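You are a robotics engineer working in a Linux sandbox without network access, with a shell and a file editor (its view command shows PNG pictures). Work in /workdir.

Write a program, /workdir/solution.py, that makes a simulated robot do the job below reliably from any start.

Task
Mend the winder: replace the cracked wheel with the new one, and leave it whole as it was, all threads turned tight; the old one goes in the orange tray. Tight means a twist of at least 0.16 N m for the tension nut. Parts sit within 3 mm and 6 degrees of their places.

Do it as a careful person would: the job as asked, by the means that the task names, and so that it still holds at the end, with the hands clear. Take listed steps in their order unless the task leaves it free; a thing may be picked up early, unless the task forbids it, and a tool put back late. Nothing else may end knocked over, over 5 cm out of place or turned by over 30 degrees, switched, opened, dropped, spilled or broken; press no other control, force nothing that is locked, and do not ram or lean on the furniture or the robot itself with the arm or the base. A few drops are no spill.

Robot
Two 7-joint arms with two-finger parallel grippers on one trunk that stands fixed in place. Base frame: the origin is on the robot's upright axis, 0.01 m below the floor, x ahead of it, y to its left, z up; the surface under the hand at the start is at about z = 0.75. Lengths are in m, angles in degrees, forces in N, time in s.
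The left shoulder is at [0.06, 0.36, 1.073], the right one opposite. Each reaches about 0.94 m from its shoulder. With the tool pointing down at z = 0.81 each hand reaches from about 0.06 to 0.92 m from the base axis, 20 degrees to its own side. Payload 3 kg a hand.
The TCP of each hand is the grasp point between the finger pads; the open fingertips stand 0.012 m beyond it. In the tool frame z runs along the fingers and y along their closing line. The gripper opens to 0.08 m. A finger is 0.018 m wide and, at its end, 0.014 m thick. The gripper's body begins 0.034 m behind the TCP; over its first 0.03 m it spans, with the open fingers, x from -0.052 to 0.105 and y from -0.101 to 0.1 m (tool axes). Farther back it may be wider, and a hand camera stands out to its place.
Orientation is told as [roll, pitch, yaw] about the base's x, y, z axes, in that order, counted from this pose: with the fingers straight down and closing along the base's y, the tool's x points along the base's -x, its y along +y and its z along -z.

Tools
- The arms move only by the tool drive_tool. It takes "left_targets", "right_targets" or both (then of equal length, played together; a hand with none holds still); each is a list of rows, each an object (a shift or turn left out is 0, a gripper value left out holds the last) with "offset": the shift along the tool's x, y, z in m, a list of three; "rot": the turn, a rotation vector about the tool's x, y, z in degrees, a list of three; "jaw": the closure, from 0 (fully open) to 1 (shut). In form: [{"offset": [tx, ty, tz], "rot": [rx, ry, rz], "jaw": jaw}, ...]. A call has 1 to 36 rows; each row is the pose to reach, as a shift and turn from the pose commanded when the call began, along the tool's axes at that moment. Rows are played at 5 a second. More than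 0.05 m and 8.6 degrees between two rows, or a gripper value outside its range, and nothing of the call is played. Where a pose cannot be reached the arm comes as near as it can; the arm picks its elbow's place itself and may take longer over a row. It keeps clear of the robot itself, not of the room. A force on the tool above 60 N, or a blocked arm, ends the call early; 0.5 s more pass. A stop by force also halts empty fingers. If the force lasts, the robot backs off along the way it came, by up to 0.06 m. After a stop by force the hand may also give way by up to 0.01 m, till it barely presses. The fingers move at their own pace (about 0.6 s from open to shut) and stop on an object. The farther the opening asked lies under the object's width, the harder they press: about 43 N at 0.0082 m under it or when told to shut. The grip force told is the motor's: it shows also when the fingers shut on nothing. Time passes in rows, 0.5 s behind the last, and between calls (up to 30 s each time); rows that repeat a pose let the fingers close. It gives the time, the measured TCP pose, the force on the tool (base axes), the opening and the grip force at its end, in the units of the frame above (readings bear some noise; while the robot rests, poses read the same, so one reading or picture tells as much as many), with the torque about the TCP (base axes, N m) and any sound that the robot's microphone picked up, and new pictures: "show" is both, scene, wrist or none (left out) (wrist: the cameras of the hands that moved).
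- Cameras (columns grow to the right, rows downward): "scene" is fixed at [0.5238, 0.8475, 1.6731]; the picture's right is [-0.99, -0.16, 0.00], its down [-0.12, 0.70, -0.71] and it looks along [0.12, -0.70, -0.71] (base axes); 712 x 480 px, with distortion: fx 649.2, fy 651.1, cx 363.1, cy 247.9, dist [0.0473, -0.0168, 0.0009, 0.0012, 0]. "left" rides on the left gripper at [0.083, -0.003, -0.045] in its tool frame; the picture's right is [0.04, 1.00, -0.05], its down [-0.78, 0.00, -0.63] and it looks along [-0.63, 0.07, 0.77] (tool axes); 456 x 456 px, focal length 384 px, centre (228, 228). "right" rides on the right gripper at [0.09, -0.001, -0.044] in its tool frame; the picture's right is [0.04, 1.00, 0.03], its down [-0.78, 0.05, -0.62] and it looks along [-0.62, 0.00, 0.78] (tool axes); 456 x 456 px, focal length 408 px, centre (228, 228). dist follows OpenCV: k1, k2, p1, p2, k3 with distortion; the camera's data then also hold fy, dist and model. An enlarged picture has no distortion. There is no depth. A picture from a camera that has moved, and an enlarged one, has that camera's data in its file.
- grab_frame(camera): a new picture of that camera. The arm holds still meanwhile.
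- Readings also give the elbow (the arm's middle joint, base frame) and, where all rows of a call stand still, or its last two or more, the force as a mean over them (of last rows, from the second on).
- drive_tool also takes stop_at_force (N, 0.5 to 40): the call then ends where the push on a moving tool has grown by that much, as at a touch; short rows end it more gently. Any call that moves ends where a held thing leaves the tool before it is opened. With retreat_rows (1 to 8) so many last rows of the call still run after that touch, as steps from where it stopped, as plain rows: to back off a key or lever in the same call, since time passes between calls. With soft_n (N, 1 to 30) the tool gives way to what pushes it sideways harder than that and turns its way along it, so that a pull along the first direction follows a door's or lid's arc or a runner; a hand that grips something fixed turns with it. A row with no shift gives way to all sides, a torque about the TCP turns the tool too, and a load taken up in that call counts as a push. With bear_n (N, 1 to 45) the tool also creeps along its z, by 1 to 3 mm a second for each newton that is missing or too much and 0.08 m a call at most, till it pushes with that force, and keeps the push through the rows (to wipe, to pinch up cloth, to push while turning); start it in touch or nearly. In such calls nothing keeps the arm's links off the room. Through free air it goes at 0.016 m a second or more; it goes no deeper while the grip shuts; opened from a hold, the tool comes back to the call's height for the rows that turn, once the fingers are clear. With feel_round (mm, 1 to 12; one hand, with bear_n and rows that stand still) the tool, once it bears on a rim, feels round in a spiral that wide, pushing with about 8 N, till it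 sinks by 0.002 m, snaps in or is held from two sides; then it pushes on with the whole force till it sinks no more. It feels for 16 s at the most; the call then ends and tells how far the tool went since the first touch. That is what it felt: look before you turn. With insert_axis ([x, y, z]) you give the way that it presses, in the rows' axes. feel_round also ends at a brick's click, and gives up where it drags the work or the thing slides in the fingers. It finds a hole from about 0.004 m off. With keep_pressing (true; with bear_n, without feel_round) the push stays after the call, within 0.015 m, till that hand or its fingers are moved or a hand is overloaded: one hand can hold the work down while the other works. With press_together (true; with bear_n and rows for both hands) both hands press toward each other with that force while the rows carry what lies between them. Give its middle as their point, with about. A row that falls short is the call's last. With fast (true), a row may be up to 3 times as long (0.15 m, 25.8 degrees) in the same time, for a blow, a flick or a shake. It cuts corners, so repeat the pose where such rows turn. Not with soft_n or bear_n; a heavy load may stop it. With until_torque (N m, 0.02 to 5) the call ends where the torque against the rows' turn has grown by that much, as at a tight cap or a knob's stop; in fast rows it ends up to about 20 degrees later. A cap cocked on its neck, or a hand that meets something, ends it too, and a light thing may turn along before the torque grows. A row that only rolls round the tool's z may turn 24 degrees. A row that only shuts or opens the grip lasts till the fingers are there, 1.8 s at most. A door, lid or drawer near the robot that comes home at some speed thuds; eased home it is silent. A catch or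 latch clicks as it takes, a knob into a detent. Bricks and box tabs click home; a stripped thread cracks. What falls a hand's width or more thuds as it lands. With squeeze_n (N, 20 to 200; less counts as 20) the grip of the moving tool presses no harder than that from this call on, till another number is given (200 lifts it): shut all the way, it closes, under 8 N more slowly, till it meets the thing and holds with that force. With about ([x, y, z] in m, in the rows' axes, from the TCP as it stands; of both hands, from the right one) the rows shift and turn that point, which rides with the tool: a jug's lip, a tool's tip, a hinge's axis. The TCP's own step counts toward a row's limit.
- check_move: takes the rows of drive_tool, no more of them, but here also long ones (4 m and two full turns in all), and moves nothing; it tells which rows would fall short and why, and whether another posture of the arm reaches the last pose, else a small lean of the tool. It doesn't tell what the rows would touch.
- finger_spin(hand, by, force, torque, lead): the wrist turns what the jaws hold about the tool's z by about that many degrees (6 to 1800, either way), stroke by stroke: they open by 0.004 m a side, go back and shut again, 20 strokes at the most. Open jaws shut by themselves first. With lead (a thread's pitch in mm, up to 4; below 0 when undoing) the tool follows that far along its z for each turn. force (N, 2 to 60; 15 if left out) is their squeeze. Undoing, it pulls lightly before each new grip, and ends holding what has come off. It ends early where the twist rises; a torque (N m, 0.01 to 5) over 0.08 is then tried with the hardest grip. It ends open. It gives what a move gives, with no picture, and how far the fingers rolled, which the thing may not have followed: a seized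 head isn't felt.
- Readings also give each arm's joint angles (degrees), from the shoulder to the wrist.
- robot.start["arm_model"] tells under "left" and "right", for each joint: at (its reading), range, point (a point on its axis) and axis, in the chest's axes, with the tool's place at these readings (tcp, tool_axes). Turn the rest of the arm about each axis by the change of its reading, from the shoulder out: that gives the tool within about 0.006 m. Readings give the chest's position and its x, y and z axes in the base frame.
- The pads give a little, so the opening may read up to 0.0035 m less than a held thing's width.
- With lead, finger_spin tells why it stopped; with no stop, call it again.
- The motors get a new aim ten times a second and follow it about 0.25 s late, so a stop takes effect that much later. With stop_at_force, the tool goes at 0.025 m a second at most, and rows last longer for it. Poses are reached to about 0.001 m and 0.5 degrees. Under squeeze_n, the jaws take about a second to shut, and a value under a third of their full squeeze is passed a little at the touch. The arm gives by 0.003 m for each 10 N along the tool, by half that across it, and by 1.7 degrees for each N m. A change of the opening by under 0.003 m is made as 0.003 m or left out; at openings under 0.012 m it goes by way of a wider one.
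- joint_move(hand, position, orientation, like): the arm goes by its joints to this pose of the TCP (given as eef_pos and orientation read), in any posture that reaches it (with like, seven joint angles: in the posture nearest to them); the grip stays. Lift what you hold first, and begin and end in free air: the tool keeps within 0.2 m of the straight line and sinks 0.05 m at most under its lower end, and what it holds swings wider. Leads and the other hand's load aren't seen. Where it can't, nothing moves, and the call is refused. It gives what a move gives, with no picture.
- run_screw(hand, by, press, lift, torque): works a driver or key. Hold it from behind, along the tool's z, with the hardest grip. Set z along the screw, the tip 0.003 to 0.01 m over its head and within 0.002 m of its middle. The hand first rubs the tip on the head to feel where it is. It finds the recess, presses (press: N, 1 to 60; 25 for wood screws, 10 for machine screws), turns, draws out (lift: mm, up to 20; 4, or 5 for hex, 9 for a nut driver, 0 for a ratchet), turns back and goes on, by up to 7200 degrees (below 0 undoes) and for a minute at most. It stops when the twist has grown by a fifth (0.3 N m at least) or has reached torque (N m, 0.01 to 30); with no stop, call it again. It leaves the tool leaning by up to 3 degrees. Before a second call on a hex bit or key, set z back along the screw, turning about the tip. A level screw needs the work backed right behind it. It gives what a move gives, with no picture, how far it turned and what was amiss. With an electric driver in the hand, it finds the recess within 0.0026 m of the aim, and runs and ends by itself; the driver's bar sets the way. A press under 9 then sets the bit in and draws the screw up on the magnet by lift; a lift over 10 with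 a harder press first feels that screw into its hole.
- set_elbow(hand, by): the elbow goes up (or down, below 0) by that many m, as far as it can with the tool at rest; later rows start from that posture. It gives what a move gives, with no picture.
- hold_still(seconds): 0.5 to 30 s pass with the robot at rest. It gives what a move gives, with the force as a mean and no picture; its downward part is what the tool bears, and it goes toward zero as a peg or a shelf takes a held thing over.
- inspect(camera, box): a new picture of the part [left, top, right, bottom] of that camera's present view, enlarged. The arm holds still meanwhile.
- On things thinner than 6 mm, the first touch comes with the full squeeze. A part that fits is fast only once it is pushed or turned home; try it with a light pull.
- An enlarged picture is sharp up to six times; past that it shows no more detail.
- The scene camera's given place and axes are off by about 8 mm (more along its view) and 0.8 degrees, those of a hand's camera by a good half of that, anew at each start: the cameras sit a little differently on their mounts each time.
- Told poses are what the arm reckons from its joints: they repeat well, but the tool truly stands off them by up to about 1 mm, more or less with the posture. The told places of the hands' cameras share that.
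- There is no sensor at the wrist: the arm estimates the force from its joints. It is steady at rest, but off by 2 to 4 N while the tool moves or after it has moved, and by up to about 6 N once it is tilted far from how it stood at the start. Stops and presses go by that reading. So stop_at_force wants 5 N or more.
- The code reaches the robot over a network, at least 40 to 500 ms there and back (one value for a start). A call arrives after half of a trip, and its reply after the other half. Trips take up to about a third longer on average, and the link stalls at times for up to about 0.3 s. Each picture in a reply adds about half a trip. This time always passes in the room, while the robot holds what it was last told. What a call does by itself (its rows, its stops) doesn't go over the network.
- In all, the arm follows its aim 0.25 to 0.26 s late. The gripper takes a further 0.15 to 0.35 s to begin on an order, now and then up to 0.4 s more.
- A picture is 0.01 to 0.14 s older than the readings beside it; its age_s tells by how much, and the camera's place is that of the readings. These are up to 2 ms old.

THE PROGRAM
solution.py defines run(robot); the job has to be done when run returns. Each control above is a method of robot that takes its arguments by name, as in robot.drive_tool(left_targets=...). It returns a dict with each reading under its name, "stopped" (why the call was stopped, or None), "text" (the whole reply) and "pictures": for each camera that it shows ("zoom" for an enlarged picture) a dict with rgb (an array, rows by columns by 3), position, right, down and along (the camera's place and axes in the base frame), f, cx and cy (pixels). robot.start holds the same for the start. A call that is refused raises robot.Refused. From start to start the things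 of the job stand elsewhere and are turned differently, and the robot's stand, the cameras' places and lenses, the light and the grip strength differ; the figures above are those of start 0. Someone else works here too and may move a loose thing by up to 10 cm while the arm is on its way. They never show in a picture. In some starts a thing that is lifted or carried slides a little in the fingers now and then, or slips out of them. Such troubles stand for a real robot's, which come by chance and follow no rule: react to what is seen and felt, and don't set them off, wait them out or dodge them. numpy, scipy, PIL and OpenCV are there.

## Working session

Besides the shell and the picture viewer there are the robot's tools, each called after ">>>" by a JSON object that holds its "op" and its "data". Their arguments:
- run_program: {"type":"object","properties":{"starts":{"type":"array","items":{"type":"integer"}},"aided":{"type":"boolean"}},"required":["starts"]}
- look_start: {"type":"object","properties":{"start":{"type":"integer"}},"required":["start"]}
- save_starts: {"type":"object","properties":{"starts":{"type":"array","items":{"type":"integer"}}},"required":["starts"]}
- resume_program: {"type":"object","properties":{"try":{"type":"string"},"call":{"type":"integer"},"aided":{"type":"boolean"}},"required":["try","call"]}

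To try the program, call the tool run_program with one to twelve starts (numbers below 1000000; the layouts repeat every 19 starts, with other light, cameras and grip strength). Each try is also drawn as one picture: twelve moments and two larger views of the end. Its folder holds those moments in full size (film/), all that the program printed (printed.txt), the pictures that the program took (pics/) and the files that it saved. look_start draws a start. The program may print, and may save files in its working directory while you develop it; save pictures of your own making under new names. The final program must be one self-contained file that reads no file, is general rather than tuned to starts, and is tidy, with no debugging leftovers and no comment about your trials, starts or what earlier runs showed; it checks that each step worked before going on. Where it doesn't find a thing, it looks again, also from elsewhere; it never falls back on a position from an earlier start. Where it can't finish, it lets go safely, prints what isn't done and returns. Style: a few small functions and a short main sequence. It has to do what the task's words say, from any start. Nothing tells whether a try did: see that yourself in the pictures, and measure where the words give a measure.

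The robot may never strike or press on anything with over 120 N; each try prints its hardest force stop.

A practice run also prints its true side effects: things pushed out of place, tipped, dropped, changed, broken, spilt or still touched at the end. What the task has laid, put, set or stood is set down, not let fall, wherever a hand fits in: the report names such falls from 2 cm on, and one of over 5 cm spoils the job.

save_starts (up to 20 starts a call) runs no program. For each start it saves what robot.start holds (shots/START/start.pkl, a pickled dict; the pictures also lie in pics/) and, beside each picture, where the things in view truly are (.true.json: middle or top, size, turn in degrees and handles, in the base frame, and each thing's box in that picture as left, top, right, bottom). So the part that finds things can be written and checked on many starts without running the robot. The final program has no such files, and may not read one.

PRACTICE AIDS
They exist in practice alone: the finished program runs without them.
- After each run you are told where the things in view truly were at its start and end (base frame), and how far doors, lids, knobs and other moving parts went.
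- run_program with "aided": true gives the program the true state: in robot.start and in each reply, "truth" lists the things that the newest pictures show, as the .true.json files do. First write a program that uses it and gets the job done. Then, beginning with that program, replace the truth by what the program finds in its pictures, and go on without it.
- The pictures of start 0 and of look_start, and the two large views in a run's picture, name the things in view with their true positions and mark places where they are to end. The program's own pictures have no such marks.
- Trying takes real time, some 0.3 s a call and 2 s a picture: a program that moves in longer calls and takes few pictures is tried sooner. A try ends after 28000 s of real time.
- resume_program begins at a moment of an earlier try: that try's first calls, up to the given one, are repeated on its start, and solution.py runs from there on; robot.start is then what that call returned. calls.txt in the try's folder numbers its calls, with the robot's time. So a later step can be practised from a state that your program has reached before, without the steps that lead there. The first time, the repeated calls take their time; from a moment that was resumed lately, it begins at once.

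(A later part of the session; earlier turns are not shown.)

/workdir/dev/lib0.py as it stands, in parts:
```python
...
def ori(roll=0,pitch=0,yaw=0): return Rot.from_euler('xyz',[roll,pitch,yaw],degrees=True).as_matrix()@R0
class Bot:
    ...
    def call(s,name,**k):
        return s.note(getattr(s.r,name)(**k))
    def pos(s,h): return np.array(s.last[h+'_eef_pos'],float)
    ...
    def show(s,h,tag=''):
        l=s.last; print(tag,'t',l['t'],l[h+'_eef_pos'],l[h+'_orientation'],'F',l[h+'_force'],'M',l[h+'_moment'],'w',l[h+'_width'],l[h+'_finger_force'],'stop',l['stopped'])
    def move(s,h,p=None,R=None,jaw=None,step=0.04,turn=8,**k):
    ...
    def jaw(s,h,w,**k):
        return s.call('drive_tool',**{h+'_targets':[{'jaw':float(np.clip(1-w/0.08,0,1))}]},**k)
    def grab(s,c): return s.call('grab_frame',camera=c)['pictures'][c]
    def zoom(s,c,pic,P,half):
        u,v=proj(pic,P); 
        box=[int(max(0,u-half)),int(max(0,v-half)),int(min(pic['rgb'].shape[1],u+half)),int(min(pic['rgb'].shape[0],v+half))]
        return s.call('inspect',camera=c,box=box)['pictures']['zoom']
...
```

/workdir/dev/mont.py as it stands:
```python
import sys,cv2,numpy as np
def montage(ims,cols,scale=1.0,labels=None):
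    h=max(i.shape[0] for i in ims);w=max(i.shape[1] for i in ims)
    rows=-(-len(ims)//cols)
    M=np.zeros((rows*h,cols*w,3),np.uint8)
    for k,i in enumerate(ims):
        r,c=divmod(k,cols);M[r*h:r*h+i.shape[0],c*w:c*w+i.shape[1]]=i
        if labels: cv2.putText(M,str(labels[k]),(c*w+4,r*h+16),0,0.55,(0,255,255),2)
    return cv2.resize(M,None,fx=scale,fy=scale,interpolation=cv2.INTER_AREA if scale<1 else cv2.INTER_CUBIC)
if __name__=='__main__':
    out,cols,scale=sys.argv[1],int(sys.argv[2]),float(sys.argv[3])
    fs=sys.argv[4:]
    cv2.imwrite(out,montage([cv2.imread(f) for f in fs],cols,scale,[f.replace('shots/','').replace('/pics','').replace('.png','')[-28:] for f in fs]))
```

```bash
cd /workdir && cat > dev/reach.py <<'E'
import json,sys,pickle,os
import numpy as np
S={'L':np.array([0.06,0.36]),'R':np.array([0.06,-0.36])}
for s in sorted(map(int,os.listdir('shots')),key=lambda s:(s%19,s)):
    T={}
    for c in['scene','left','right']:
        T.update({t['name']:t for t in json.load(open(f'shots/{s}/pics/000_{c}.true.json'))['things'] if 'centre' in t})
    o=f'{s:3d} '
    for n in['bobbin winder','new wheel','orange tray']:
        if n not in T: o+=' ---- '; continue
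        c=np.array(T[n]['centre'][:2]); o+=f"{n[-5:]} {c[0]:.3f} {c[1]:6.3f} y{T[n]['yaw']:5.0f} L{np.linalg.norm(c-S['L']):.2f} R{np.linalg.norm(c-S['R']):.2f} | "
    w=T['bobbin winder']; o+=f"s {w['size'][0]/0.19:.3f} z {w['foot_top_z'][0]}"
    if 'leaflet' in T: o+=f" leaf {T['leaflet']['centre']} {T['leaflet']['yaw']}"
    print(o)
E
python3 dev/reach.py
```

```text
  0 inder 0.659 -0.044 y  -59 L0.72 R0.68 | wheel 0.712 -0.176 y  -62 L0.84 R0.68 |  tray 0.670  0.192 y -114 L0.63 R0.82 | s 0.926 z 0.75
 19 inder 0.659 -0.044 y  -59 L0.72 R0.68 | wheel 0.712 -0.176 y  -62 L0.84 R0.68 |  tray 0.670  0.192 y -114 L0.63 R0.82 | s 0.926 z 0.75
 38 inder 0.659 -0.044 y  -59 L0.72 R0.68 | wheel 0.712 -0.176 y  -62 L0.84 R0.68 |  tray 0.670  0.192 y -114 L0.63 R0.82 | s 0.926 z 0.75
  1 inder 0.738 -0.065 y -111 L0.80 R0.74 | wheel 0.505  0.000 y -137 L0.57 R0.57 |  tray 0.590  0.220 y  -87 L0.55 R0.79 | s 0.963 z 0.744
 20 inder 0.738 -0.065 y -111 L0.80 R0.74 | wheel 0.505  0.000 y -137 L0.57 R0.57 |  tray 0.590  0.220 y  -87 L0.55 R0.79 | s 0.963 z 0.744 leaf [0.928, 0.019, 0.88] -86.0
  2 inder 0.763  0.165 y  -86 L0.73 R0.88 | wheel 0.812 -0.033 y  -18 L0.85 R0.82 |  tray 0.687  0.377 y  -96 L0.63 R0.97 | s 1.058 z 0.747
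 21 inder 0.763  0.165 y  -86 L0.73 R0.88 | wheel 0.812 -0.033 y  -18 L0.85 R0.82 |  tray 0.687  0.377 y  -96 L0.63 R0.97 | s 1.058 z 0.747
  3 inder 0.667 -0.032 y  -96 L0.72 R0.69 | wheel 0.602 -0.227 y  111 L0.80 R0.56 |  tray 0.654  0.175 y  -96 L0.62 R0.80 | s 1.053 z 0.747
 22 inder 0.667 -0.032 y  -96 L0.72 R0.69 | wheel 0.602 -0.227 y  111 L0.80 R0.56 |  tray 0.654  0.175 y  -96 L0.62 R0.80 | s 1.053 z 0.747
  4 inder 0.617  0.012 y  -55 L0.66 R0.67 | wheel 0.650 -0.219 y -125 L0.83 R0.61 |  tray 0.570  0.212 y  -86 L0.53 R0.77 | s 1.005 z 0.736
 23 inder 0.617  0.012 y  -55 L0.66 R0.67 | wheel 0.650 -0.219 y -125 L0.83 R0.61 |  tray 0.570  0.212 y  -86 L0.53 R0.77 | s 1.005 z 0.736
  5 inder 0.421  0.009 y  -80 L0.50 R0.52 | wheel 0.646 -0.092 y  167 L0.74 R0.64 |  tray 0.574  0.131 y -112 L0.56 R0.71 | s 1.026 z 0.733 leaf [0.842, 0.148, 0.863] -70.0
 24 inder 0.421  0.009 y  -80 L0.50 R0.52 | wheel 0.646 -0.092 y  167 L0.74 R0.64 |  tray 0.574  0.131 y -112 L0.56 R0.71 | s 1.026 z 0.733 leaf [0.842, 0.148, 0.863] -70.0
  6 inder 0.754  0.055 y  -82 L0.76 R0.81 | wheel 0.608  0.122 y   69 L0.60 R0.73 |  tray 0.623  0.251 y  -88 L0.57 R0.83 | s 1.000 z 0.746
 25 inder 0.754  0.055 y  -82 L0.76 R0.81 | wheel 0.608  0.122 y   69 L0.60 R0.73 |  tray 0.623  0.251 y  -88 L0.57 R0.83 | s 1.000 z 0.746
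  7 inder 0.646  0.209 y  -30 L0.61 R0.82 | wheel 0.716  0.065 y -106 L0.72 R0.78 |  tray 0.565  0.382 y  -63 L0.51 R0.90 | s 0.995 z 0.742
 26 inder 0.646  0.209 y  -30 L0.61 R0.82 | wheel 0.716  0.065 y -106 L0.72 R0.78 |  tray 0.565  0.382 y  -63 L0.51 R0.90 | s 0.995 z 0.742
  8 inder 0.658 -0.181 y  -79 L0.81 R0.62 | wheel 0.829 -0.185 y -161 L0.94 R0.79 |  tray 0.682  0.057 y -100 L0.69 R0.75 | s 1.047 z 0.739
 27 inder 0.658 -0.181 y  -79 L0.81 R0.62 | wheel 0.829 -0.186 y -161 L0.94 R0.79 |  tray 0.682  0.057 y -100 L0.69 R0.75 | s 1.047 z 0.739
  9 inder 0.603  0.007 y  -91 L0.65 R0.66 | wheel 0.634 -0.146 y -168 L0.77 R0.61 |  tray 0.639  0.209 y  -74 L0.60 R0.81 | s 0.979 z 0.738 leaf [0.879, 0.054, 0.875] -93.0
 28 inder 0.603  0.007 y  -91 L0.65 R0.66 | wheel 0.634 -0.146 y -168 L0.77 R0.61 |  tray 0.639  0.209 y  -74 L0.60 R0.81 | s 0.979 z 0.738
 10 inder 0.772 -0.077 y -110 L0.84 R0.77 | wheel 0.774 -0.247 y  125 L0.94 R0.72 |  tray 0.744  0.141 y  -71 L0.72 R0.85 | s 1.068 z 0.739
 29 inder 0.772 -0.077 y -110 L0.84 R0.77 | wheel 0.774 -0.247 y  125 L0.94 R0.72 |  tray 0.744  0.141 y  -71 L0.72 R0.85 | s 1.068 z 0.739
 11 inder 0.723 -0.009 y  -93 L0.76 R0.75 | wheel 0.845  0.081 y  155 L0.83 R0.90 |  tray 0.766  0.177 y  -81 L0.73 R0.89 | s 1.005 z 0.73
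 30 inder 0.723 -0.009 y  -93 L0.76 R0.75 | wheel 0.845  0.081 y  155 L0.83 R0.90 |  tray 0.766  0.177 y  -81 L0.73 R0.89 | s 1.005 z 0.73
 12 inder 0.677 -0.276 y  -74 L0.89 R0.62 | wheel 0.621 -0.498 y -136 L1.03 R0.58 |  tray 0.666 -0.041 y  -87 L0.73 R0.68 | s 1.016 z 0.744
 31 inder 0.677 -0.276 y  -74 L0.89 R0.62 | wheel 0.621 -0.499 y -136 L1.03 R0.58 |  tray 0.666 -0.041 y  -87 L0.73 R0.68 | s 1.016 z 0.744 leaf [0.868, -0.353, 0.88] -101.0
 13 inder 0.734  0.078 y -122 L0.73 R0.80 | wheel 0.728 -0.102 y  180 L0.81 R0.72 |  tray 0.574  0.150 y -167 L0.56 R0.72 | s 1.074 z 0.748
 32 inder 0.734  0.078 y -122 L0.73 R0.80 | wheel 0.728 -0.102 y  180 L0.81 R0.72 |  tray 0.574  0.149 y -167 L0.56 R0.72 | s 1.074 z 0.748
 14 inder 0.703  0.151 y -114 L0.68 R0.82 | wheel 0.597  0.002 y  -11 L0.65 R0.65 |  tray 0.581  0.376 y  -70 L0.52 R0.90 | s 1.058 z 0.746
 33 inder 0.703  0.151 y -114 L0.68 R0.82 | wheel 0.597  0.002 y  -11 L0.65 R0.65 |  tray 0.581  0.376 y  -70 L0.52 R0.90 | s 1.058 z 0.746
 15 inder 0.702  0.011 y  -81 L0.73 R0.74 | wheel 0.724 -0.228 y   31 L0.89 R0.68 |  tray 0.692  0.235 y  -97 L0.64 R0.87 | s 1.063 z 0.748
 34 inder 0.702  0.011 y  -81 L0.73 R0.74 | wheel 0.724 -0.228 y   31 L0.89 R0.68 |  tray 0.692  0.235 y  -97 L0.64 R0.87 | s 1.063 z 0.748 leaf [0.919, 0.101, 0.871] -79.0
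 16 inder 0.555 -0.003 y  -54 L0.61 R0.61 | wheel 0.730 -0.199 y   94 L0.87 R0.69 |  tray 0.561  0.184 y  -81 L0.53 R0.74 | s 1.047 z 0.734 leaf [0.883, -0.021, 0.86] -92.0
 35 inder 0.555 -0.003 y  -54 L0.61 R0.61 | wheel 0.730 -0.199 y   94 L0.87 R0.69 |  tray 0.561  0.184 y  -81 L0.53 R0.74 | s 1.047 z 0.734 leaf [0.883, -0.021, 0.86] -92.0
 17 inder 0.767 -0.038 y  -83 L0.81 R0.78 | wheel 0.780 -0.175 y -114 L0.90 R0.74 |  tray 0.751  0.156 y  -84 L0.72 R0.86 | s 0.995 z 0.744
 36 inder 0.767 -0.038 y  -83 L0.81 R0.78 | wheel 0.780 -0.175 y -114 L0.90 R0.74 |  tray 0.751  0.156 y  -84 L0.72 R0.86 | s 0.995 z 0.744
 18 inder 0.554 -0.115 y  -81 L0.69 R0.55 | wheel 0.458 -0.052 y   40 L0.57 R0.50 |  tray 0.586  0.111 y  -98 L0.58 R0.71 | s 1.016 z 0.749
 37 inder 0.554 -0.115 y  -81 L0.69 R0.55 | wheel 0.458 -0.052 y   40 L0.57 R0.50 |  tray 0.586  0.111 y  -98 L0.58 R0.71 | s 1.016 z 0.749 leaf [0.88, 0.024, 0.882] -96.0
```

```bash
cd /workdir && cat dev/lib0.py - > solution.py <<'E'
def extra(r):
    return [l for l in r['text'].split('\n') if not l.startswith(('t:','left_','right_','chest'))]
def run(robot):
    b=Bot(robot)
    def T(n): 
        t=b.truth[n]; return (t['centre'],t['yaw'],t['tilt'],t['foot_top_z'])
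    W=np.array(b.truth['tension nut']['centre'])
    h='right'
    b.move('left',[0.45,0.35,1.05])
    b.move(h,W+[0,0,0.08],ori(),jaw=0.4); b.show(h)
    b.move(h,W+[0,0,0.004],ori()); b.show(h)
    b.move(h,W+[0,0,0.004],ori()); b.show(h)
    b.grab(h)
    r=b.jaw(h,0.0,squeeze_n=20); b.show(h,'shut'); print(extra(r))
    b.call('hold_still',seconds=0.5); b.show(h,'still')
    for i in range(8):
        r=b.call('finger_spin',hand=h,by=-180,lead=-1.0,force=20); b.show(h,'spin'); print(extra(r))
        b.grab(h); print(T('tension nut'),T('bobbin winder'),T('tension spring'))
        if r[h+'_finger_force']>2: break
    b.move(h,b.pos(h)+[0,0,0.04]); b.show(h)
    p=b.grab(h); print(T('tension nut'),T('bobbin winder'),T('tension spring'))
    b.zoom(h,p,W,60)
    p=b.grab('scene'); b.zoom('scene',p,W,50)
E
```

```text
(no output)
```

>>> {"op": "run_program", "data": {"starts": [3], "aided": true}}

```text
start 3: the program ran to its end; ended at 172 s after 28 calls; force stops 0; side effects: none; picture: runs/004_start3/film.png
truly, at the start (base frame, m): bobbin winder middle [0.667, -0.032, 0.8], turned -96.0 degrees; new wheel middle [0.602, -0.227, 0.754], turned 111.0 degrees; pressure disc middle [0.667, -0.032, 0.818], turned -96.0 degrees; tension spring middle [0.667, -0.032, 0.832], turned -96.0 degrees; tension nut middle [0.667, -0.032, 0.85], turned -96.0 degrees; cracked wheel middle [0.667, -0.032, 0.807], turned -96.0 degrees; orange tray top [0.654, 0.175, 0.751], turned -96.0 degrees; orange tray middle [0.654, 0.175, 0.76], turned -96.0 degrees; binding nut middle [0.623, 0.404, 0.77], turned -113.0 degrees; binding strip middle [0.729, 0.36, 0.766], turned -113.0 degrees; card rest middle [0.697, 0.42, 0.755], turned -113.0 degrees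; cream cotton swatch middle [0.657, 0.483, 0.764], turned -113.0 degrees; purple lining swatch middle [0.794, 0.426, 0.764], turned -113.0 degrees
truly, at the end (base frame, m): bobbin winder middle [0.666, -0.032, 0.8], turned -96.0 degrees; new wheel middle [0.602, -0.227, 0.754], turned 111.0 degrees; pressure disc middle [0.666, -0.032, 0.818], turned -96.0 degrees; tension spring middle [0.666, -0.032, 0.832], turned -96.0 degrees; tension nut middle [0.666, -0.032, 0.854], turned -97.0 degrees; cracked wheel middle [0.666, -0.032, 0.807], turned -96.0 degrees; orange tray top [0.654, 0.175, 0.751], turned -96.0 degrees; orange tray middle [0.654, 0.175, 0.76], turned -96.0 degrees; leaflet middle [0.969, 0.089, 0.889], turned -102.0 degrees; binding nut middle [0.623, 0.404, 0.77], turned -113.0 degrees; cream cotton swatch middle [0.657, 0.483, 0.764], turned -113.0 degrees; card rest middle [0.697, 0.42, 0.755], turned -113.0 degrees; binding strip middle [0.729, 0.36, 0.766], turned -113.0 degrees
.823, 0.842])
spin t 46.9 [0.6667, -0.0318, 0.8545] [-0.2, -0.2, -120.2] F [-1.4, -0.1, 0.3] M [-0.09, -0.27, -0.28] w 0.0448 0.1 stop None
['fingers rolled: -180.0', 'strokes: 2']
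([0.666, -0.032, 0.851], -96.0, 0, [0.843, 0.859]) ([0.666, -0.032, 0.8], -96.0, 0, [0.747, 0.853]) ([0.666, -0.032, 0.832], -96.0, 0, [0.823, 0.842])
spin t 67.4 [0.6665, -0.0321, 0.8547] [0.2, -0.3, -120.2] F [-0.1, 0.3, -0.2] M [-0.17, -0.09, -0.05] w 0.0448 0.1 stop None
['fingers rolled: -180.0', 'strokes: 2']
([0.666, -0.032, 0.851], 84.0, 0, [0.844, 0.859]) ([0.666, -0.032, 0.8], -96.0, 0, [0.747, 0.853]) ([0.666, -0.032, 0.832], -96.0, 0, [0.823, 0.842])
spin t 87.8 [0.6663, -0.0325, 0.8554] [0.0, -0.1, -120.3] F [-1.6, -1.0, 1.4] M [0.05, -0.4, 0.04] w 0.0447 0.1 stop None
['fingers rolled: -180.0', 'strokes: 2']
([0.666, -0.032, 0.852], -96.0, 0, [0.844, 0.86]) ([0.666, -0.032, 0.8], -96.0, 0, [0.747, 0.853]) ([0.666, -0.032, 0.832], -96.0, 0, [0.823, 0.842])
spin t 108.3 [0.6669, -0.0313, 0.8555] [-0.2, 0.0, -120.1] F [-1.9, 0.2, 0.5] M [-0.07, -0.27, -0.36] w 0.0447 0.0 stop None
['fingers rolled: -180.0', 'strokes: 2']
([0.666, -0.032, 0.853], 84.0, 0, [0.845, 0.86]) ([0.666, -0.032, 0.8], -96.0, 0, [0.747, 0.853]) ([0.666, -0.032, 0.832], -96.0, 0, [0.823, 0.842])
spin t 129.1 [0.6658, -0.0329, 0.8563] [-0.1, 0.0, -119.9] F [-1.2, 1.4, 1.9] M [-0.19, -0.19, -0.24] w 0.0447 0.1 stop None
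['fingers rolled: -180.0', 'strokes: 2']
([0.666, -0.032, 0.853], -97.0, 0, [0.845, 0.861]) ([0.666, -0.032, 0.8], -96.0, 0, [0.747, 0.853]) ([0.666, -0.032, 0.832], -96.0, 0, [0.823, 0.842])
spin t 150.1 [0.6673, -0.0306, 0.8565] [-0.2, -0.1, -119.9] F [-0.9, -0.5, 0.8] M [-0.13, -0.33, -0.04] w 0.0447 0.1 stop None
['fingers rolled: -180.0', 'strokes: 2']
([0.666, -0.032, 0.854], 83.0, 0, [0.846, 0.861]) ([0.666, -0.032, 0.8], -96.0, 0, [0.747, 0.853]) ([0.666, -0.032, 0.832], -96.0, 0, [0.823, 0.842])
spin t 170.6 [0.6656, -0.0337, 0.857] [0.2, -0.3, -119.7] F [-1.9, 0.6, 0.0] M [-0.18, -0.29, -0.03] w 0.0447 0.1 stop None
['fingers rolled: -180.0', 'strokes: 2']
([0.666, -0.032, 0.854], -97.0, 0, [0.846, 0.862]) ([0.666, -0.032, 0.8], -96.0, 0, [0.747, 0.853]) ([0.666, -0.032, 0.832], -96.0, 0, [0.823, 0.842])
 t 171.6 [0.6657, -0.0341, 0.8972] [0.2, -0.3, -119.7] F [-0.5, -0.4, 0.1] M [-0.07, -0.19, -0.02] w 0.0447 0.1 stop None
([0.666, -0.032, 0.854], -97.0, 0, [0.846, 0.862]) ([0.666, -0.032, 0.8], -96.0, 0, [0.747, 0.853]) ([0.666, -0.032, 0.832], -96.0, 0, [0.823, 0.842])
```

```bash
cd /workdir; head -12 runs/004_start3/printed.txt; tail -9 runs/004_start3/calls.txt; cat dev/lib0.py - > solution.py <<'E'
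import time
def extra(r):
    return [l for l in r['text'].split('\n') if not l.startswith(('t:','left_','right_','chest'))]
def run(robot):
    b=Bot(robot)
    def T(n): 
        t=b.truth[n]; return (t['centre'],t['yaw'],t['tilt'],t['foot_top_z'])
    h='right'
    b.grab(h)
    W=np.array(b.truth['tension nut']['centre'])
    for i in range(3):
        t0=time.time()
        r=b.call('finger_spin',hand=h,by=-1800,lead=-1.0,force=20); b.show(h,'spin'); print(extra(r),time.time()-t0)
        b.grab(h); print(T('tension nut'),T('bobbin winder'),T('tension spring'))
        if r[h+'_finger_force']>2: break
    b.move(h,b.pos(h)+[0,0,0.03]); b.show(h)
    p=b.grab(h); print(T('tension nut'),T('bobbin winder'),T('tension spring'))
    b.zoom(h,p,W,60)
    p=b.grab('scene'); b.zoom('scene',p,W,50)
E
```

```text
 t 3.6 [0.6666, -0.0312, 0.9304] [-0.1, 0.1, -0.1] F [-0.7, -1.2, 1.1] M [-0.02, -0.14, -0.2] w 0.048 0.0 stop None
 t 4.6 [0.6671, -0.032, 0.8546] [0.0, 0.0, -0.1] F [-2.1, 0.4, 0.9] M [-0.02, -0.27, -0.15] w 0.048 0.1 stop None
 t 5.3 [0.6671, -0.0325, 0.8538] [0.0, 0.0, -0.1] F [-2.1, 0.1, 0.5] M [-0.06, -0.28, 0.0] w 0.048 0.1 stop None
shut t 7.8 [0.6671, -0.032, 0.8533] [0.0, 0.0, 0.4] F [-2.9, 0.4, 0.7] M [-0.07, -0.39, -0.09] w 0.0287 20.5 stop None
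["right joints allow a turn about the tool's z of: [110.0, -260.0]"]
still t 8.8 [0.6671, -0.032, 0.8533] [0.0, 0.0, 0.4] F [-2.8, 0.3, 0.5] M [-0.07, -0.39, -0.08] w 0.0287 19.9 stop None
spin t 27.0 [0.6662, -0.0318, 0.8538] [-0.1, 0.0, 179.6] F [-0.9, 0.1, 1.0] M [-0.05, -0.17, -0.02] w 0.0445 0.0 stop None
['fingers rolled: -180.0', 'strokes: 3']
([0.667, -0.032, 0.85], 84.0, 0, [0.843, 0.858]) ([0.667, -0.032, 0.8], -96.0, 0, [0.747, 0.853]) ([0.667, -0.032, 0.832], -96.0, 0, [0.823, 0.842])
spin t 46.9 [0.6667, -0.0318, 0.8545] [-0.2, -0.2, -120.2] F [-1.4, -0.1, 0.3] M [-0.09, -0.27, -0.28] w 0.0448 0.1 stop None
['fingers rolled: -180.0', 'strokes: 2']
([0.666, -0.032, 0.851], -96.0, 0, [0.843, 0.859]) ([0.666, -0.032, 0.8], -96.0, 0, [0.747, 0.853]) ([0.666, -0.032, 0.832], -96.0, 0, [0.823, 0.842])
20 150.1 s finger_spin
21 150.2 s grab_frame
22 170.6 s finger_spin
23 170.6 s grab_frame
24 171.6 s drive_tool
25 171.6 s grab_frame
26 171.7 s inspect
27 171.8 s grab_frame
28 171.8 s inspect
```

>>> {"op": "resume_program", "data": {"try": "runs/004_start3", "call": 23, "aided": true}}

```text
start 3: the program ran to its end; ended at 232 s after 8 calls; force stops 0; side effects: winder nut is still touched; picture: runs/005_start3/film.png
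truly, at the start (base frame, m): bobbin winder middle [0.667, -0.032, 0.8], turned -96.0 degrees; new wheel middle [0.602, -0.227, 0.754], turned 111.0 degrees; pressure disc middle [0.667, -0.032, 0.818], turned -96.0 degrees; tension spring middle [0.667, -0.032, 0.832], turned -96.0 degrees; tension nut middle [0.667, -0.032, 0.85], turned -96.0 degrees; cracked wheel middle [0.667, -0.032, 0.807], turned -96.0 degrees; orange tray top [0.654, 0.175, 0.751], turned -96.0 degrees; orange tray middle [0.654, 0.175, 0.76], turned -96.0 degrees; binding nut middle [0.623, 0.404, 0.77], turned -113.0 degrees; binding strip middle [0.729, 0.36, 0.766], turned -113.0 degrees; card rest middle [0.697, 0.42, 0.755], turned -113.0 degrees; cream cotton swatch middle [0.657, 0.483, 0.764], turned -113.0 degrees; purple lining swatch middle [0.794, 0.426, 0.764], turned -113.0 degrees
truly, at the end (base frame, m): bobbin winder middle [0.666, -0.032, 0.8], turned -96.0 degrees; new wheel middle [0.602, -0.227, 0.754], turned 111.0 degrees; pressure disc middle [0.666, -0.032, 0.818], turned -96.0 degrees; tension spring middle [0.667, -0.032, 0.832], turned -96.0 degrees; tension nut middle [0.666, -0.032, 0.891], turned -98.0 degrees; cracked wheel middle [0.666, -0.032, 0.807], turned -96.0 degrees; orange tray top [0.654, 0.175, 0.751], turned -96.0 degrees; orange tray middle [0.654, 0.175, 0.76], turned -96.0 degrees; leaflet middle [0.969, 0.089, 0.889], turned -102.0 degrees; binding nut middle [0.623, 0.404, 0.77], turned -113.0 degrees; cream cotton swatch middle [0.657, 0.483, 0.764], turned -113.0 degrees; card rest middle [0.697, 0.42, 0.755], turned -113.0 degrees; binding strip middle [0.729, 0.36, 0.766], turned -113.0 degrees
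spin t 230.5 [0.6662, -0.0319, 0.8644] [-0.4, 0.3, -119.6] F [-3.1, 0.1, 0.4] M [-0.01, -0.53, -0.15] w 0.0286 20.7 stop it has come off its thread and is still held
['fingers rolled: -720.0', 'strokes: 5', 'stopped: it has come off its thread and is still held'] 58.12821388244629
([0.666, -0.032, 0.861], -98.0, 0, [0.853, 0.869]) ([0.666, -0.032, 0.8], -96.0, 0, [0.747, 0.853]) ([0.667, -0.032, 0.832], -96.0, 0, [0.823, 0.842])
 t 231.5 [0.6662, -0.032, 0.8945] [-0.4, 0.3, -119.6] F [-1.1, 1.4, 1.4] M [-0.3, -0.22, 0.0] w 0.0286 20.2 stop None
([0.666, -0.032, 0.891], -98.0, 0, [0.883, 0.899]) ([0.666, -0.032, 0.8], -96.0, 0, [0.747, 0.853]) ([0.667, -0.032, 0.832], -96.0, 0, [0.823, 0.842])
```

```bash
cd /workdir; ls runs/005_start3/pics; python3 dev/mont.py dev/m.png 3 0.8 $(ls runs/005_start3/pics/*.png | tail -4 | grep -v scene)
```

```text
033_right.json
033_right.png
034_right.json
034_right.png
037_right.json
037_right.png
039_right.json
039_right.png
040_zoom.json
040_zoom.png
041_scene.json
041_scene.png
042_zoom.json
042_zoom.png
```

View /workdir/dev/m.png

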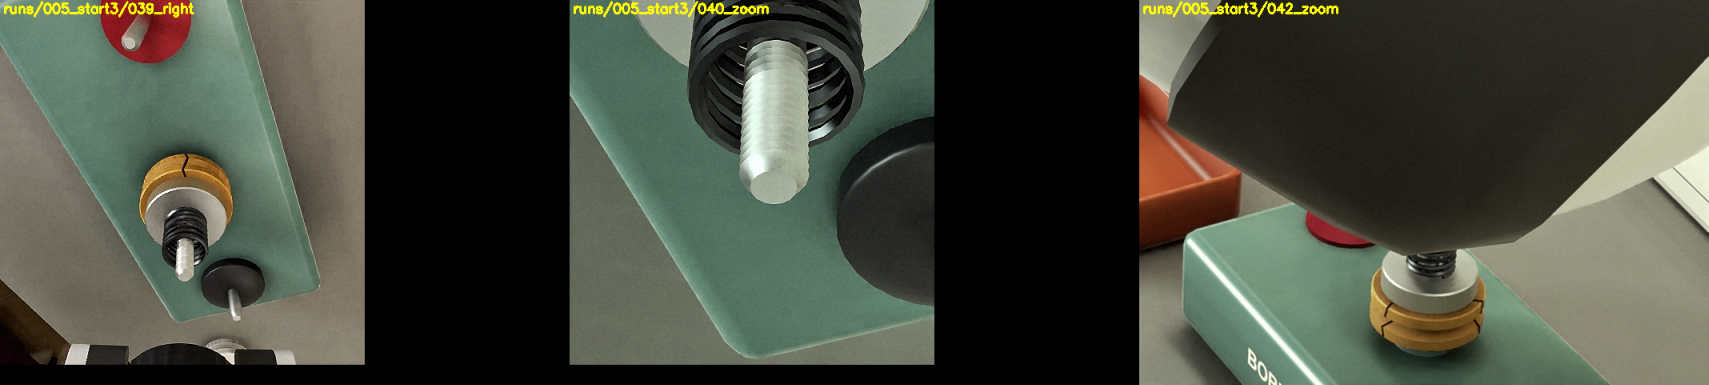

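```bash
cd /workdir && tail -9 runs/005_start3/calls.txt; cat dev/lib0.py - > solution.py <<'E'
import time
def extra(r):
    return [l for l in r['text'].split('\n') if not l.startswith(('t:','left_','right_','chest','right joints'))]
def run(robot):
    b=Bot(robot)
    def T(n): 
        t=b.truth[n]; return (n,t['centre'],t['yaw'],t['tilt'],t['foot_top_z'])
    h='right'
    b.grab(h)
    s=1.053; z0=0.7473; A=np.array([0.6662,-0.0319,0]); Z=np.array([0,0,1.])
    R=ori(0,0,84)
    def put(P,name,w):
        b.move(h,P*[1,1,0]+Z*(z0+0.135),R); b.move(h,P+Z*0.006,R); b.show(h,'pre')
        r=b.move(h,P-Z*0.006,R,step=0.002,stop_at_force=5); b.show(h,'put'); print(extra(r))
        b.jaw(h,w+0.012); b.show(h,'open'); b.move(h,P+Z*0.04,R); p=b.grab(h); b.zoom(h,p,np.array(b.truth[name]['centre']),75); print(T(name))
        b.move(h,P*[1,1,0]+Z*(z0+0.135),R)
    b.move(h,None,ori(0,0,-20)); b.move(h,None,R)
    put(np.array([0.53,-0.08,z0+0.013]),'tension nut',0.03)
    for name,zz,w,P in [('tension spring',0.088,0.017,[0.53,-0.02,z0+0.016*s]),('pressure disc',0.0765,0.033,[0.53,0.04,z0+0.0125*s]),('cracked wheel',0.0695,0.04,[0.53,-0.14,z0+0.0185*s])]:
        b.move(h,A+Z*(z0+0.135),R,jaw=1-(w+0.014)/0.08)
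        b.move(h,A+Z*(z0+0.11),R); b.show(h,'above')
        r=b.move(h,A+Z*(z0+zz*s),R,stop_at_force=6,step=0.005); b.show(h,name); print(extra(r))
        b.jaw(h,0,squeeze_n=20); b.show(h,'shut'); b.grab(h); print(T(name))
        r=b.move(h,A+Z*(z0+0.135),R,step=0.008); b.show(h,'lifted'); print(extra(r)); b.grab(h); print(T(name),T('bobbin winder'))
        put(np.array(P),name,w)
    b.move(h,A+Z*(z0+0.135),R,jaw=0.3); p=b.grab(h); b.zoom(h,p,A+Z*(z0+0.08),90)
    b.move(h,A+Z*(z0+0.085),R)
    b.move(h,A+Z*(z0+0.055),R,stop_at_force=5,step=0.002); b.show(h,'palm on spindle')
    b.move(h,A+Z*(z0+0.135),R); b.jaw(h,0)
    b.move(h,A+Z*(z0+0.11),R,stop_at_force=5,step=0.002); b.show(h,'tips on spindle')
    b.move(h,A+Z*(z0+0.135),R); B=A+[-0.03,0,0]; b.move(h,B+Z*(z0+0.135),R); b.move(h,B+Z*(z0+0.07),R)
    b.move(h,B+Z*(z0+0.04),R,stop_at_force=5,step=0.002); b.show(h,'tips on body')
    b.move(h,B+Z*(z0+0.135),R); B=A+[-0.085,0,0]; b.move(h,B+Z*(z0+0.135),ori(0,0,-6)); R=ori(0,0,-6); b.move(h,B+Z*(z0+0.04),R)
    p=b.grab(h); b.zoom(h,p,A+Z*(z0+0.06),100)
    b.move(h,B+Z*(z0+0.0),R,stop_at_force=5,step=0.002); b.show(h,'tips on table')
    b.move(h,B+Z*(z0+0.135),R)
E
```

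```text
23 170.6 s grab_frame
24 170.7 s grab_frame
25 230.5 s finger_spin
26 230.5 s grab_frame
27 231.5 s drive_tool
28 231.5 s grab_frame
29 231.6 s inspect
30 231.7 s grab_frame
31 231.7 s inspect
```

>>> {"op": "resume_program", "data": {"try": "runs/005_start3", "call": 27, "aided": true}}

```text
start 3: the program ran to its end; ended at 290 s after 75 calls; force stops 0; side effects: the hand isn't clear of winder nut; picture: runs/006_start3/film.png
truly, at the start (base frame, m): bobbin winder middle [0.667, -0.032, 0.8], turned -96.0 degrees; new wheel middle [0.602, -0.227, 0.754], turned 111.0 degrees; pressure disc middle [0.667, -0.032, 0.818], turned -96.0 degrees; tension spring middle [0.667, -0.032, 0.832], turned -96.0 degrees; tension nut middle [0.667, -0.032, 0.85], turned -96.0 degrees; cracked wheel middle [0.667, -0.032, 0.807], turned -96.0 degrees; orange tray top [0.654, 0.175, 0.751], turned -96.0 degrees; orange tray middle [0.654, 0.175, 0.76], turned -96.0 degrees; binding nut middle [0.623, 0.404, 0.77], turned -113.0 degrees; binding strip middle [0.729, 0.36, 0.766], turned -113.0 degrees; card rest middle [0.697, 0.42, 0.755], turned -113.0 degrees; cream cotton swatch middle [0.657, 0.483, 0.764], turned -113.0 degrees; purple lining swatch middle [0.794, 0.426, 0.764], turned -113.0 degrees
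truly, at the end (base frame, m): bobbin winder middle [0.666, -0.032, 0.8], turned -96.0 degrees; new wheel middle [0.602, -0.227, 0.754], turned 111.0 degrees; pressure disc middle [0.666, -0.032, 0.818], turned -96.0 degrees; tension spring middle [0.666, -0.032, 0.832], turned -96.0 degrees; tension nut middle [0.666, -0.032, 0.856], turned -66.0 degrees; cracked wheel middle [0.666, -0.032, 0.807], turned -96.0 degrees; orange tray top [0.654, 0.175, 0.751], turned -96.0 degrees; orange tray middle [0.654, 0.175, 0.76], turned -96.0 degrees; leaflet middle [0.969, 0.089, 0.889], turned -102.0 degrees; binding nut middle [0.623, 0.404, 0.77], turned -113.0 degrees; cream cotton swatch middle [0.657, 0.483, 0.764], turned -113.0 degrees; card rest middle [0.697, 0.42, 0.755], turned -113.0 degrees; binding strip middle [0.729, 0.36, 0.766], turned -113.0 degrees
.0, 0.1] M [0.0, -0.03, -0.11] w 0.0 8.1 stop None
['right hand out of reach, approached as far as the arm can: row 1 (row 1: joint 7 at its end (1 is at the shoulder); short by 0.006 m and 5.0 degrees)']
open t 260.4 [0.666, -0.0325, 0.8947] [-0.3, 0.4, -87.8] F [-0.5, 0.3, 0.2] M [-0.04, -0.03, -0.1] w 0.0447 0.1 stop None
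('pressure disc', [0.666, -0.032, 0.818], -96.0, 0, [0.814, 0.823])
above t 264.0 [0.666, -0.0325, 0.8947] [-0.3, 0.4, -87.8] F [-0.6, 0.1, 0.2] M [-0.01, -0.05, -0.09] w 0.0537 0.0 stop None
cracked wheel t 264.8 [0.666, -0.0325, 0.8947] [-0.3, 0.4, -87.8] F [-0.5, 0.0, 0.3] M [0.0, -0.03, -0.11] w 0.0537 0.1 stop None
['right hand out of reach, approached as far as the arm can: row 1 (row 1: joint 7 at its end (1 is at the shoulder); short by 0.003 m and 8.0 degrees)']
shut t 268.1 [0.666, -0.0325, 0.8947] [-0.3, 0.4, -87.8] F [-0.6, -0.3, 0.3] M [0.03, -0.04, -0.11] w 0.0 32.7 stop None
('cracked wheel', [0.666, -0.032, 0.807], -96.0, 0, [0.801, 0.814])
lifted t 269.0 [0.666, -0.0325, 0.8947] [-0.3, 0.4, -87.8] F [-0.5, 0.0, 0.3] M [0.0, -0.03, -0.1] w 0.0 32.7 stop None
['right hand out of reach, approached as far as the arm can: row 1 (row 1: joint 7 at its end (1 is at the shoulder); short by 0.001 m and 8.0 degrees)']
('cracked wheel', [0.666, -0.032, 0.807], -96.0, 0, [0.801, 0.814]) ('bobbin winder', [0.666, -0.032, 0.8], -96.0, 0, [0.747, 0.853])
pre t 270.6 [0.666, -0.0325, 0.8947] [-0.3, 0.4, -87.8] F [-0.6, 0.0, 0.2] M [-0.01, -0.04, -0.1] w 0.0 32.3 stop None
put t 271.4 [0.666, -0.0325, 0.8947] [-0.3, 0.4, -87.8] F [-0.5, -0.1, 0.0] M [0.01, -0.03, -0.1] w 0.0 32.6 stop None
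['right hand out of reach, approached as far as the arm can: row 1 (row 1: joint 7 at its end (1 is at the shoulder); short by 0.006 m and 5.0 degrees)']
open t 272.7 [0.666, -0.0325, 0.8947] [-0.3, 0.4, -87.8] F [-0.7, 0.1, 0.3] M [0.0, -0.05, -0.1] w 0.052 0.0 stop None
('cracked wheel', [0.666, -0.032, 0.807], -96.0, 0, [0.801, 0.814])
palm on spindle t 277.4 [0.666, -0.0325, 0.8947] [-0.3, 0.4, -87.8] F [-0.9, 0.3, 0.2] M [-0.03, -0.06, -0.09] w 0.056 0.0 stop None
tips on spindle t 283.4 [0.666, -0.0325, 0.8947] [-0.3, 0.4, -87.8] F [-0.5, -0.1, 0.2] M [0.02, -0.01, -0.09] w 0.0 0.0 stop None
tips on body t 286.4 [0.6651, -0.032, 0.8943] [0.1, 0.2, -87.8] F [-0.5, 0.9, -0.2] M [-0.19, -0.25, -0.22] w 0.0 0.1 stop None
tips on table t 289.6 [0.6647, -0.0321, 0.8929] [0.0, 0.1, -87.8] F [-0.1, 0.6, 0.6] M [-0.05, -0.08, -0.35] w 0.0 0.1 stop None
```

```bash
cd /workdir && cat > dev/lib0.py <<'E'
import numpy as np, cv2, pickle, time
from scipy.spatial.transform import Rotation as Rot
R0=np.diag([-1.,1.,-1.]); Z=np.array([0,0,1.])
def ori(roll=0,pitch=0,yaw=0): return Rot.from_euler('xyz',[roll,pitch,yaw],degrees=True).as_matrix()@R0
def extra(r):
    return [l for l in r['text'].split('\n') if not l.startswith(('t:','left_','right_','chest','right joints','left joints'))]
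class Bot:
    def __init__(s,robot):
        s.r=robot; s.last=robot.start; s.truth={}; s.note(robot.start); s.n=0
    def note(s,rep):
        if 'left_eef_pos' in rep: s.last=rep
        for t in rep.get('truth',None) or []:
            if isinstance(t,dict) and 'centre' in t: s.truth[t['name']]=t
        return rep
    def T(s,n):
        t=s.truth[n]; return (n,t['centre'],t['yaw'],t['tilt'],t['foot_top_z'])
    def call(s,name,**k):
        r=s.note(getattr(s.r,name)(**k))
        if name not in('grab_frame','inspect') and extra(r): print('   !',r.get('t'),extra(r))
        return r
    def pos(s,h): return np.array(s.last[h+'_eef_pos'],float)
    def rot(s,h): return ori(*s.last[h+'_orientation'])
    def az(s,h,p): return np.degrees(np.arctan2(p[1]-(0.36 if h=='left' else -0.36),p[0]-0.06))
    def yaw(s,h):
        y=s.last[h+'_orientation'][2]; g=s.az(h,s.pos(h))+s.last[h+'_joint angles'][6]*(1 if h=='left' else -1)
        return y+360*round((g-y)/360)
    def show(s,h,tag=''):
        l=s.last; print(tag,'t',l['t'],l[h+'_eef_pos'],l[h+'_orientation'],'F',l[h+'_force'],'M',l[h+'_moment'],'w',l[h+'_width'],l[h+'_finger_force'])
    def move(s,h,p=None,yaw=None,tilt=0,jaw=None,step=0.04,turn=8,settle=0,**k):
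        p0,Ra,y0=s.pos(h),s.rot(h),s.yaw(h); e0=np.array([*s.last[h+'_orientation'][:2],y0])
        p=p0 if p is None else np.array(p,float); e1=np.array([0,-tilt,y0 if yaw is None else yaw])
        d=Ra.T@(p-p0)
        n=int(max(1,np.ceil(np.linalg.norm(d)/step),np.ceil(np.linalg.norm(e1-e0)/turn)))
        n=min(n,36-settle)
        rows=[]
        for i in range(1,n+1):
            rows.append({'offset':(d*i/n).tolist(),'rot':Rot.from_matrix(Ra.T@ori(*(e0+(e1-e0)*i/n))).as_rotvec(degrees=True).tolist()})
        rows+=[dict(rows[-1]) for _ in range(settle)]
        if jaw is not None:
            for r in rows: r['jaw']=jaw
        return s.call('drive_tool',**{h+'_targets':rows},**k)
    def jaw(s,h,w,**k):
        return s.call('drive_tool',**{h+'_targets':[{'jaw':float(np.clip(1-w/0.08,0,1))}]},**k)
    def grab(s,c): return s.call('grab_frame',camera=c)['pictures'][c]
    def zoom(s,c,pic,P,half):
        u,v=proj(pic,P); H,W=pic['rgb'].shape[:2]
        u=np.clip(u,half,W-half); v=np.clip(v,half,H-half)
        box=[int(u-half),int(v-half),int(u+half),int(v+half)]
        return s.call('inspect',camera=c,box=box)['pictures']['zoom']
def proj(c,P):
    d=np.array(P)-c['position']; z=d@c['along']
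    return np.array([c['cx']+c['f']*(d@c['right'])/z,c['cy']+c.get('fy',c['f'])*(d@c['down'])/z])
E
cat dev/lib0.py - > solution.py <<'E'
def run(robot):
    b=Bot(robot); T=b.T
    h='right'
    b.grab(h)
    s=1.053; z0=0.7473; A=np.array([0.6662,-0.0319,0])
    R=84
    def put(P,name,w):
        b.move(h,P*[1,1,0]+Z*(z0+0.135),R); b.move(h,P+Z*0.006,R)
        r=b.move(h,P-Z*0.006,R,step=0.002,stop_at_force=5); b.show(h,'put')
        b.jaw(h,w+0.012); b.show(h,'open'); b.move(h,P+Z*0.04,R); p=b.grab(h); b.zoom(h,p,np.array(b.truth[name]['centre']),85); print(T(name))
        b.move(h,P*[1,1,0]+Z*(z0+0.135),R)
    b.move(h,None,R)
    put(np.array([0.53,-0.08,z0+0.013]),'tension nut',0.03)
    for name,zz,w,P in [('tension spring',0.088,0.017,[0.53,-0.02,z0+0.016*s]),('pressure disc',0.0765,0.033,[0.53,0.04,z0+0.0125*s]),('cracked wheel',0.0695,0.04,[0.53,-0.14,z0+0.0185*s])]:
        b.move(h,A+Z*(z0+0.135),R,jaw=1-(w+0.014)/0.08)
        b.move(h,A+Z*(z0+0.11),R,settle=2)
        r=b.move(h,A+Z*(z0+zz*s),R,stop_at_force=6,step=0.005)
        b.jaw(h,0,squeeze_n=20); b.show(h,'shut'); b.grab(h); print(T(name))
        r=b.move(h,A+Z*(z0+0.135),R,step=0.008); b.show(h,'lifted'); b.grab(h); print(T(name),T('bobbin winder'))
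        put(np.array(P),name,w)
    b.move(h,A+Z*(z0+0.135),R,jaw=0.3); p=b.grab(h); b.zoom(h,p,A+Z*(z0+0.08),90)
    b.move(h,A+Z*(z0+0.085),R)
    b.move(h,A+Z*(z0+0.055),R,stop_at_force=5,step=0.002); b.show(h,'palm on spindle')
    b.move(h,A+Z*(z0+0.135),R); b.jaw(h,0)
    b.move(h,A+Z*(z0+0.11),R,stop_at_force=5,step=0.002); b.show(h,'tips on spindle')
    b.move(h,A+Z*(z0+0.135),R); B=A+[-0.03,0,0]; b.move(h,B+Z*(z0+0.135),R); b.move(h,B+Z*(z0+0.08),R)
    b.move(h,B+Z*(z0+0.04),R,stop_at_force=5,step=0.002); b.show(h,'tips on body')
    b.move(h,B+Z*(z0+0.135),R); B=A+[-0.095,0,0]; R=-6; b.move(h,B+Z*(z0+0.135),R); b.move(h,B+Z*(z0+0.08),R)
    p=b.grab(h); b.zoom(h,p,A+Z*(z0+0.06),100)
    b.move(h,B+Z*(z0+0.135),R); B=np.array([0.68,-0.26,0]); b.move(h,B+Z*(z0+0.135),R); b.move(h,B+Z*(z0+0.03),R)
    b.move(h,B+Z*(z0+0.0),R,stop_at_force=5,step=0.002); b.show(h,'tips on table')
    b.move(h,B+Z*(z0+0.135),R)
E
```

```text
(no output)
```

>>> {"op": "resume_program", "data": {"try": "runs/005_start3", "call": 27, "aided": true}}

```text
start 3: the program ran to its end; ended at 322 s after 77 calls; force stops 0; side effects: none; picture: runs/007_start3/film.png
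truly, at the start (base frame, m): bobbin winder middle [0.667, -0.032, 0.8], turned -96.0 degrees; new wheel middle [0.602, -0.227, 0.754], turned 111.0 degrees; pressure disc middle [0.667, -0.032, 0.818], turned -96.0 degrees; tension spring middle [0.667, -0.032, 0.832], turned -96.0 degrees; tension nut middle [0.667, -0.032, 0.85], turned -96.0 degrees; cracked wheel middle [0.667, -0.032, 0.807], turned -96.0 degrees; orange tray top [0.654, 0.175, 0.751], turned -96.0 degrees; orange tray middle [0.654, 0.175, 0.76], turned -96.0 degrees; binding nut middle [0.623, 0.404, 0.77], turned -113.0 degrees; binding strip middle [0.729, 0.36, 0.766], turned -113.0 degrees; card rest middle [0.697, 0.42, 0.755], turned -113.0 degrees; cream cotton swatch middle [0.657, 0.483, 0.764], turned -113.0 degrees; purple lining swatch middle [0.794, 0.426, 0.764], turned -113.0 degrees
truly, at the end (base frame, m): bobbin winder middle [0.666, -0.032, 0.8], turned -96.0 degrees; new wheel middle [0.602, -0.227, 0.754], turned 111.0 degrees; pressure disc middle [0.53, -0.139, 0.765], turned -96.0 degrees; tension spring middle [0.529, -0.02, 0.756], turned -96.0 degrees; tension nut middle [0.53, -0.08, 0.755], turned 106.0 degrees; cracked wheel middle [0.53, -0.139, 0.754], turned -96.0 degrees; orange tray top [0.654, 0.175, 0.751], turned -96.0 degrees; binding nut middle [0.623, 0.404, 0.77], turned -113.0 degrees; cream cotton swatch middle [0.657, 0.483, 0.764], turned -113.0 degrees; card rest middle [0.697, 0.42, 0.755], turned -113.0 degrees; binding strip middle [0.729, 0.36, 0.766], turned -113.0 degrees; orange tray middle [0.654, 0.175, 0.76], turned -96.0 degrees
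 force on the tool changed by as much as was asked; the commanded pose now lies on the row's line, as far along as the tool got"]
put t 271.5 [0.5297, 0.0406, 0.7594] [0.3, -0.1, 84.3] F [-3.3, 1.6, 1.4] M [-0.09, -0.41, -0.11] w 0.0 10.1
open t 272.6 [0.5305, 0.0399, 0.7594] [0.3, -0.1, 83.8] F [-3.8, 2.2, 1.1] M [-0.23, -0.46, -0.19] w 0.0445 0.1
('pressure disc', [0.666, -0.032, 0.818], -96.0, 0, [0.814, 0.823])
shut t 281.9 [0.6663, -0.0322, 0.821] [0.0, 0.1, 83.6] F [-1.3, 1.0, 0.7] M [-0.23, -0.28, -0.23] w 0.039 20.6
('cracked wheel', [0.666, -0.032, 0.807], -96.0, 0, [0.801, 0.814])
lifted t 284.1 [0.6659, -0.0322, 0.8819] [0.0, 0.1, 84.1] F [-1.6, -0.2, -1.8] M [0.13, -0.25, -0.09] w 0.039 20.3
('cracked wheel', [0.666, -0.032, 0.869], -96.0, 0, [0.862, 0.876]) ('bobbin winder', [0.666, -0.032, 0.8], -96.0, 0, [0.747, 0.853])
   ! 288.5 ["stopped in row 5 (right hand): the force on the tool changed by as much as was asked; the commanded pose now lies on the row's line, as far along as the tool got"]
put t 288.5 [0.5299, -0.1391, 0.7673] [0.0, 0.1, 84.1] F [-0.8, 0.0, 2.5] M [-0.35, -0.17, -0.17] w 0.039 20.1
open t 289.6 [0.5299, -0.1391, 0.7673] [0.0, 0.1, 83.7] F [-0.9, 0.6, 2.4] M [-0.31, -0.19, -0.1] w 0.052 0.0
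('cracked wheel', [0.53, -0.139, 0.754], -96.0, 0, [0.747, 0.761])
   ! 297.0 ["stopped in row 10 (right hand): the force on the tool changed by as much as was asked; the commanded pose now lies on the row's line, as far along as the tool got"]
palm on spindle t 297.0 [0.667, -0.0313, 0.8183] [-0.1, 0.1, 84.1] F [-2.5, -0.1, 1.1] M [-0.1, -0.47, -0.21] w 0.056 0.0
   ! 304.0 ["stopped in row 11 (right hand): the force on the tool changed by as much as was asked; the commanded pose now lies on the row's line, as far along as the tool got"]
tips on spindle t 304.0 [0.6667, -0.0321, 0.865] [-0.3, 0.0, 84.0] F [-1.5, 0.2, 2.0] M [-0.1, -0.33, -0.14] w 0.0 0.0
   ! 308.9 ["stopped in row 8 (right hand): the force on the tool changed by as much as was asked; the commanded pose now lies on the row's line, as far along as the tool got"]
tips on body t 308.9 [0.6366, -0.0314, 0.8181] [-0.5, -0.5, 84.0] F [-2.7, 1.5, 0.8] M [-0.35, -0.4, -0.29] w 0.0 0.0
   ! 320.8 ["stopped in row 11 (right hand): the force on the tool changed by as much as was asked; the commanded pose now lies on the row's line, as far along as the tool got"]
tips on table t 320.8 [0.6797, -0.2598, 0.7596] [-0.1, 0.0, -6.1] F [0.2, -0.1, 1.4] M [-0.12, 0.01, -0.14] w 0.0 0.1
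```

```bash
cd /workdir && sed 's/the force on the tool changed.*/TOUCH/' runs/007_start3/printed.txt | head -20; python3 dev/mont.py dev/m.png 5 0.8 $(ls runs/007_start3/pics/*.png | tail -18)
```

```text
   ! 240.5 ["stopped in row 7 (right hand): TOUCH
put t 240.5 [0.5304, -0.0793, 0.7592] [0.0, 0.1, 84.3] F [-1.1, 0.2, 2.5] M [-0.09, -0.09, -0.01] w 0.0286 19.7
open t 241.6 [0.5297, -0.0799, 0.7592] [0.0, 0.1, 84.3] F [-0.5, 0.7, 1.7] M [-0.06, -0.04, -0.02] w 0.0416 0.0
('tension nut', [0.53, -0.08, 0.755], 106.0, 0, [0.747, 0.763])
shut t 249.7 [0.6668, -0.032, 0.8401] [-0.4, -0.1, 83.7] F [-1.5, -1.2, 1.7] M [0.08, -0.25, -0.07] w 0.0164 16.8
('tension spring', [0.667, -0.032, 0.832], -96.0, 0, [0.823, 0.842])
lifted t 251.5 [0.6662, -0.0321, 0.8816] [0.0, 0.0, 84.1] F [-2.2, -0.2, 0.7] M [-0.13, -0.35, -0.3] w 0.0164 17.3
('tension spring', [0.666, -0.032, 0.874], -96.0, 1, [0.865, 0.884]) ('bobbin winder', [0.666, -0.032, 0.8], -96.0, 0, [0.747, 0.853])
   ! 255.9 ["stopped in row 6 (right hand): TOUCH
put t 255.9 [0.5294, -0.0201, 0.7644] [0.0, 0.0, 84.1] F [-1.8, 0.7, 1.9] M [-0.23, -0.18, -0.09] w 0.0164 17.1
open t 257.0 [0.5294, -0.0201, 0.7643] [0.0, 0.0, 84.1] F [-1.7, 0.7, 1.4] M [-0.2, -0.18, -0.08] w 0.0294 0.0
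('tension spring', [0.529, -0.02, 0.756], -96.0, 0, [0.747, 0.766])
shut t 265.1 [0.666, -0.032, 0.8279] [0.0, 0.0, 84.0] F [-0.9, 0.5, 1.4] M [-0.19, -0.03, -0.11] w 0.0316 21.1
('pressure disc', [0.666, -0.032, 0.818], -96.0, 0, [0.814, 0.823])
   ! 267.0 ['stopped in row 7 (right hand): the held thing left the tool; the commanded pose is now the measured one']
lifted t 267.0 [0.6659, -0.0319, 0.8822] [-0.1, -0.1, 84.0] F [-1.2, -0.7, -0.8] M [0.11, -0.31, -0.26] w 0.0267 0.1
('pressure disc', [0.666, -0.032, 0.818], -96.0, 0, [0.814, 0.823]) ('bobbin winder', [0.666, -0.032, 0.8], -96.0, 0, [0.747, 0.853])
   ! 271.5 ["stopped in row 7 (right hand): TOUCH
put t 271.5 [0.5297, 0.0406, 0.7594] [0.3, -0.1, 84.3] F [-3.3, 1.6, 1.4] M [-0.09, -0.41, -0.11] w 0.0 10.1
open t 272.6 [0.5305, 0.0399, 0.7594] [0.3, -0.1, 83.8] F [-3.8, 2.2, 1.1] M [-0.23, -0.46, -0.19] w 0.0445 0.1
```

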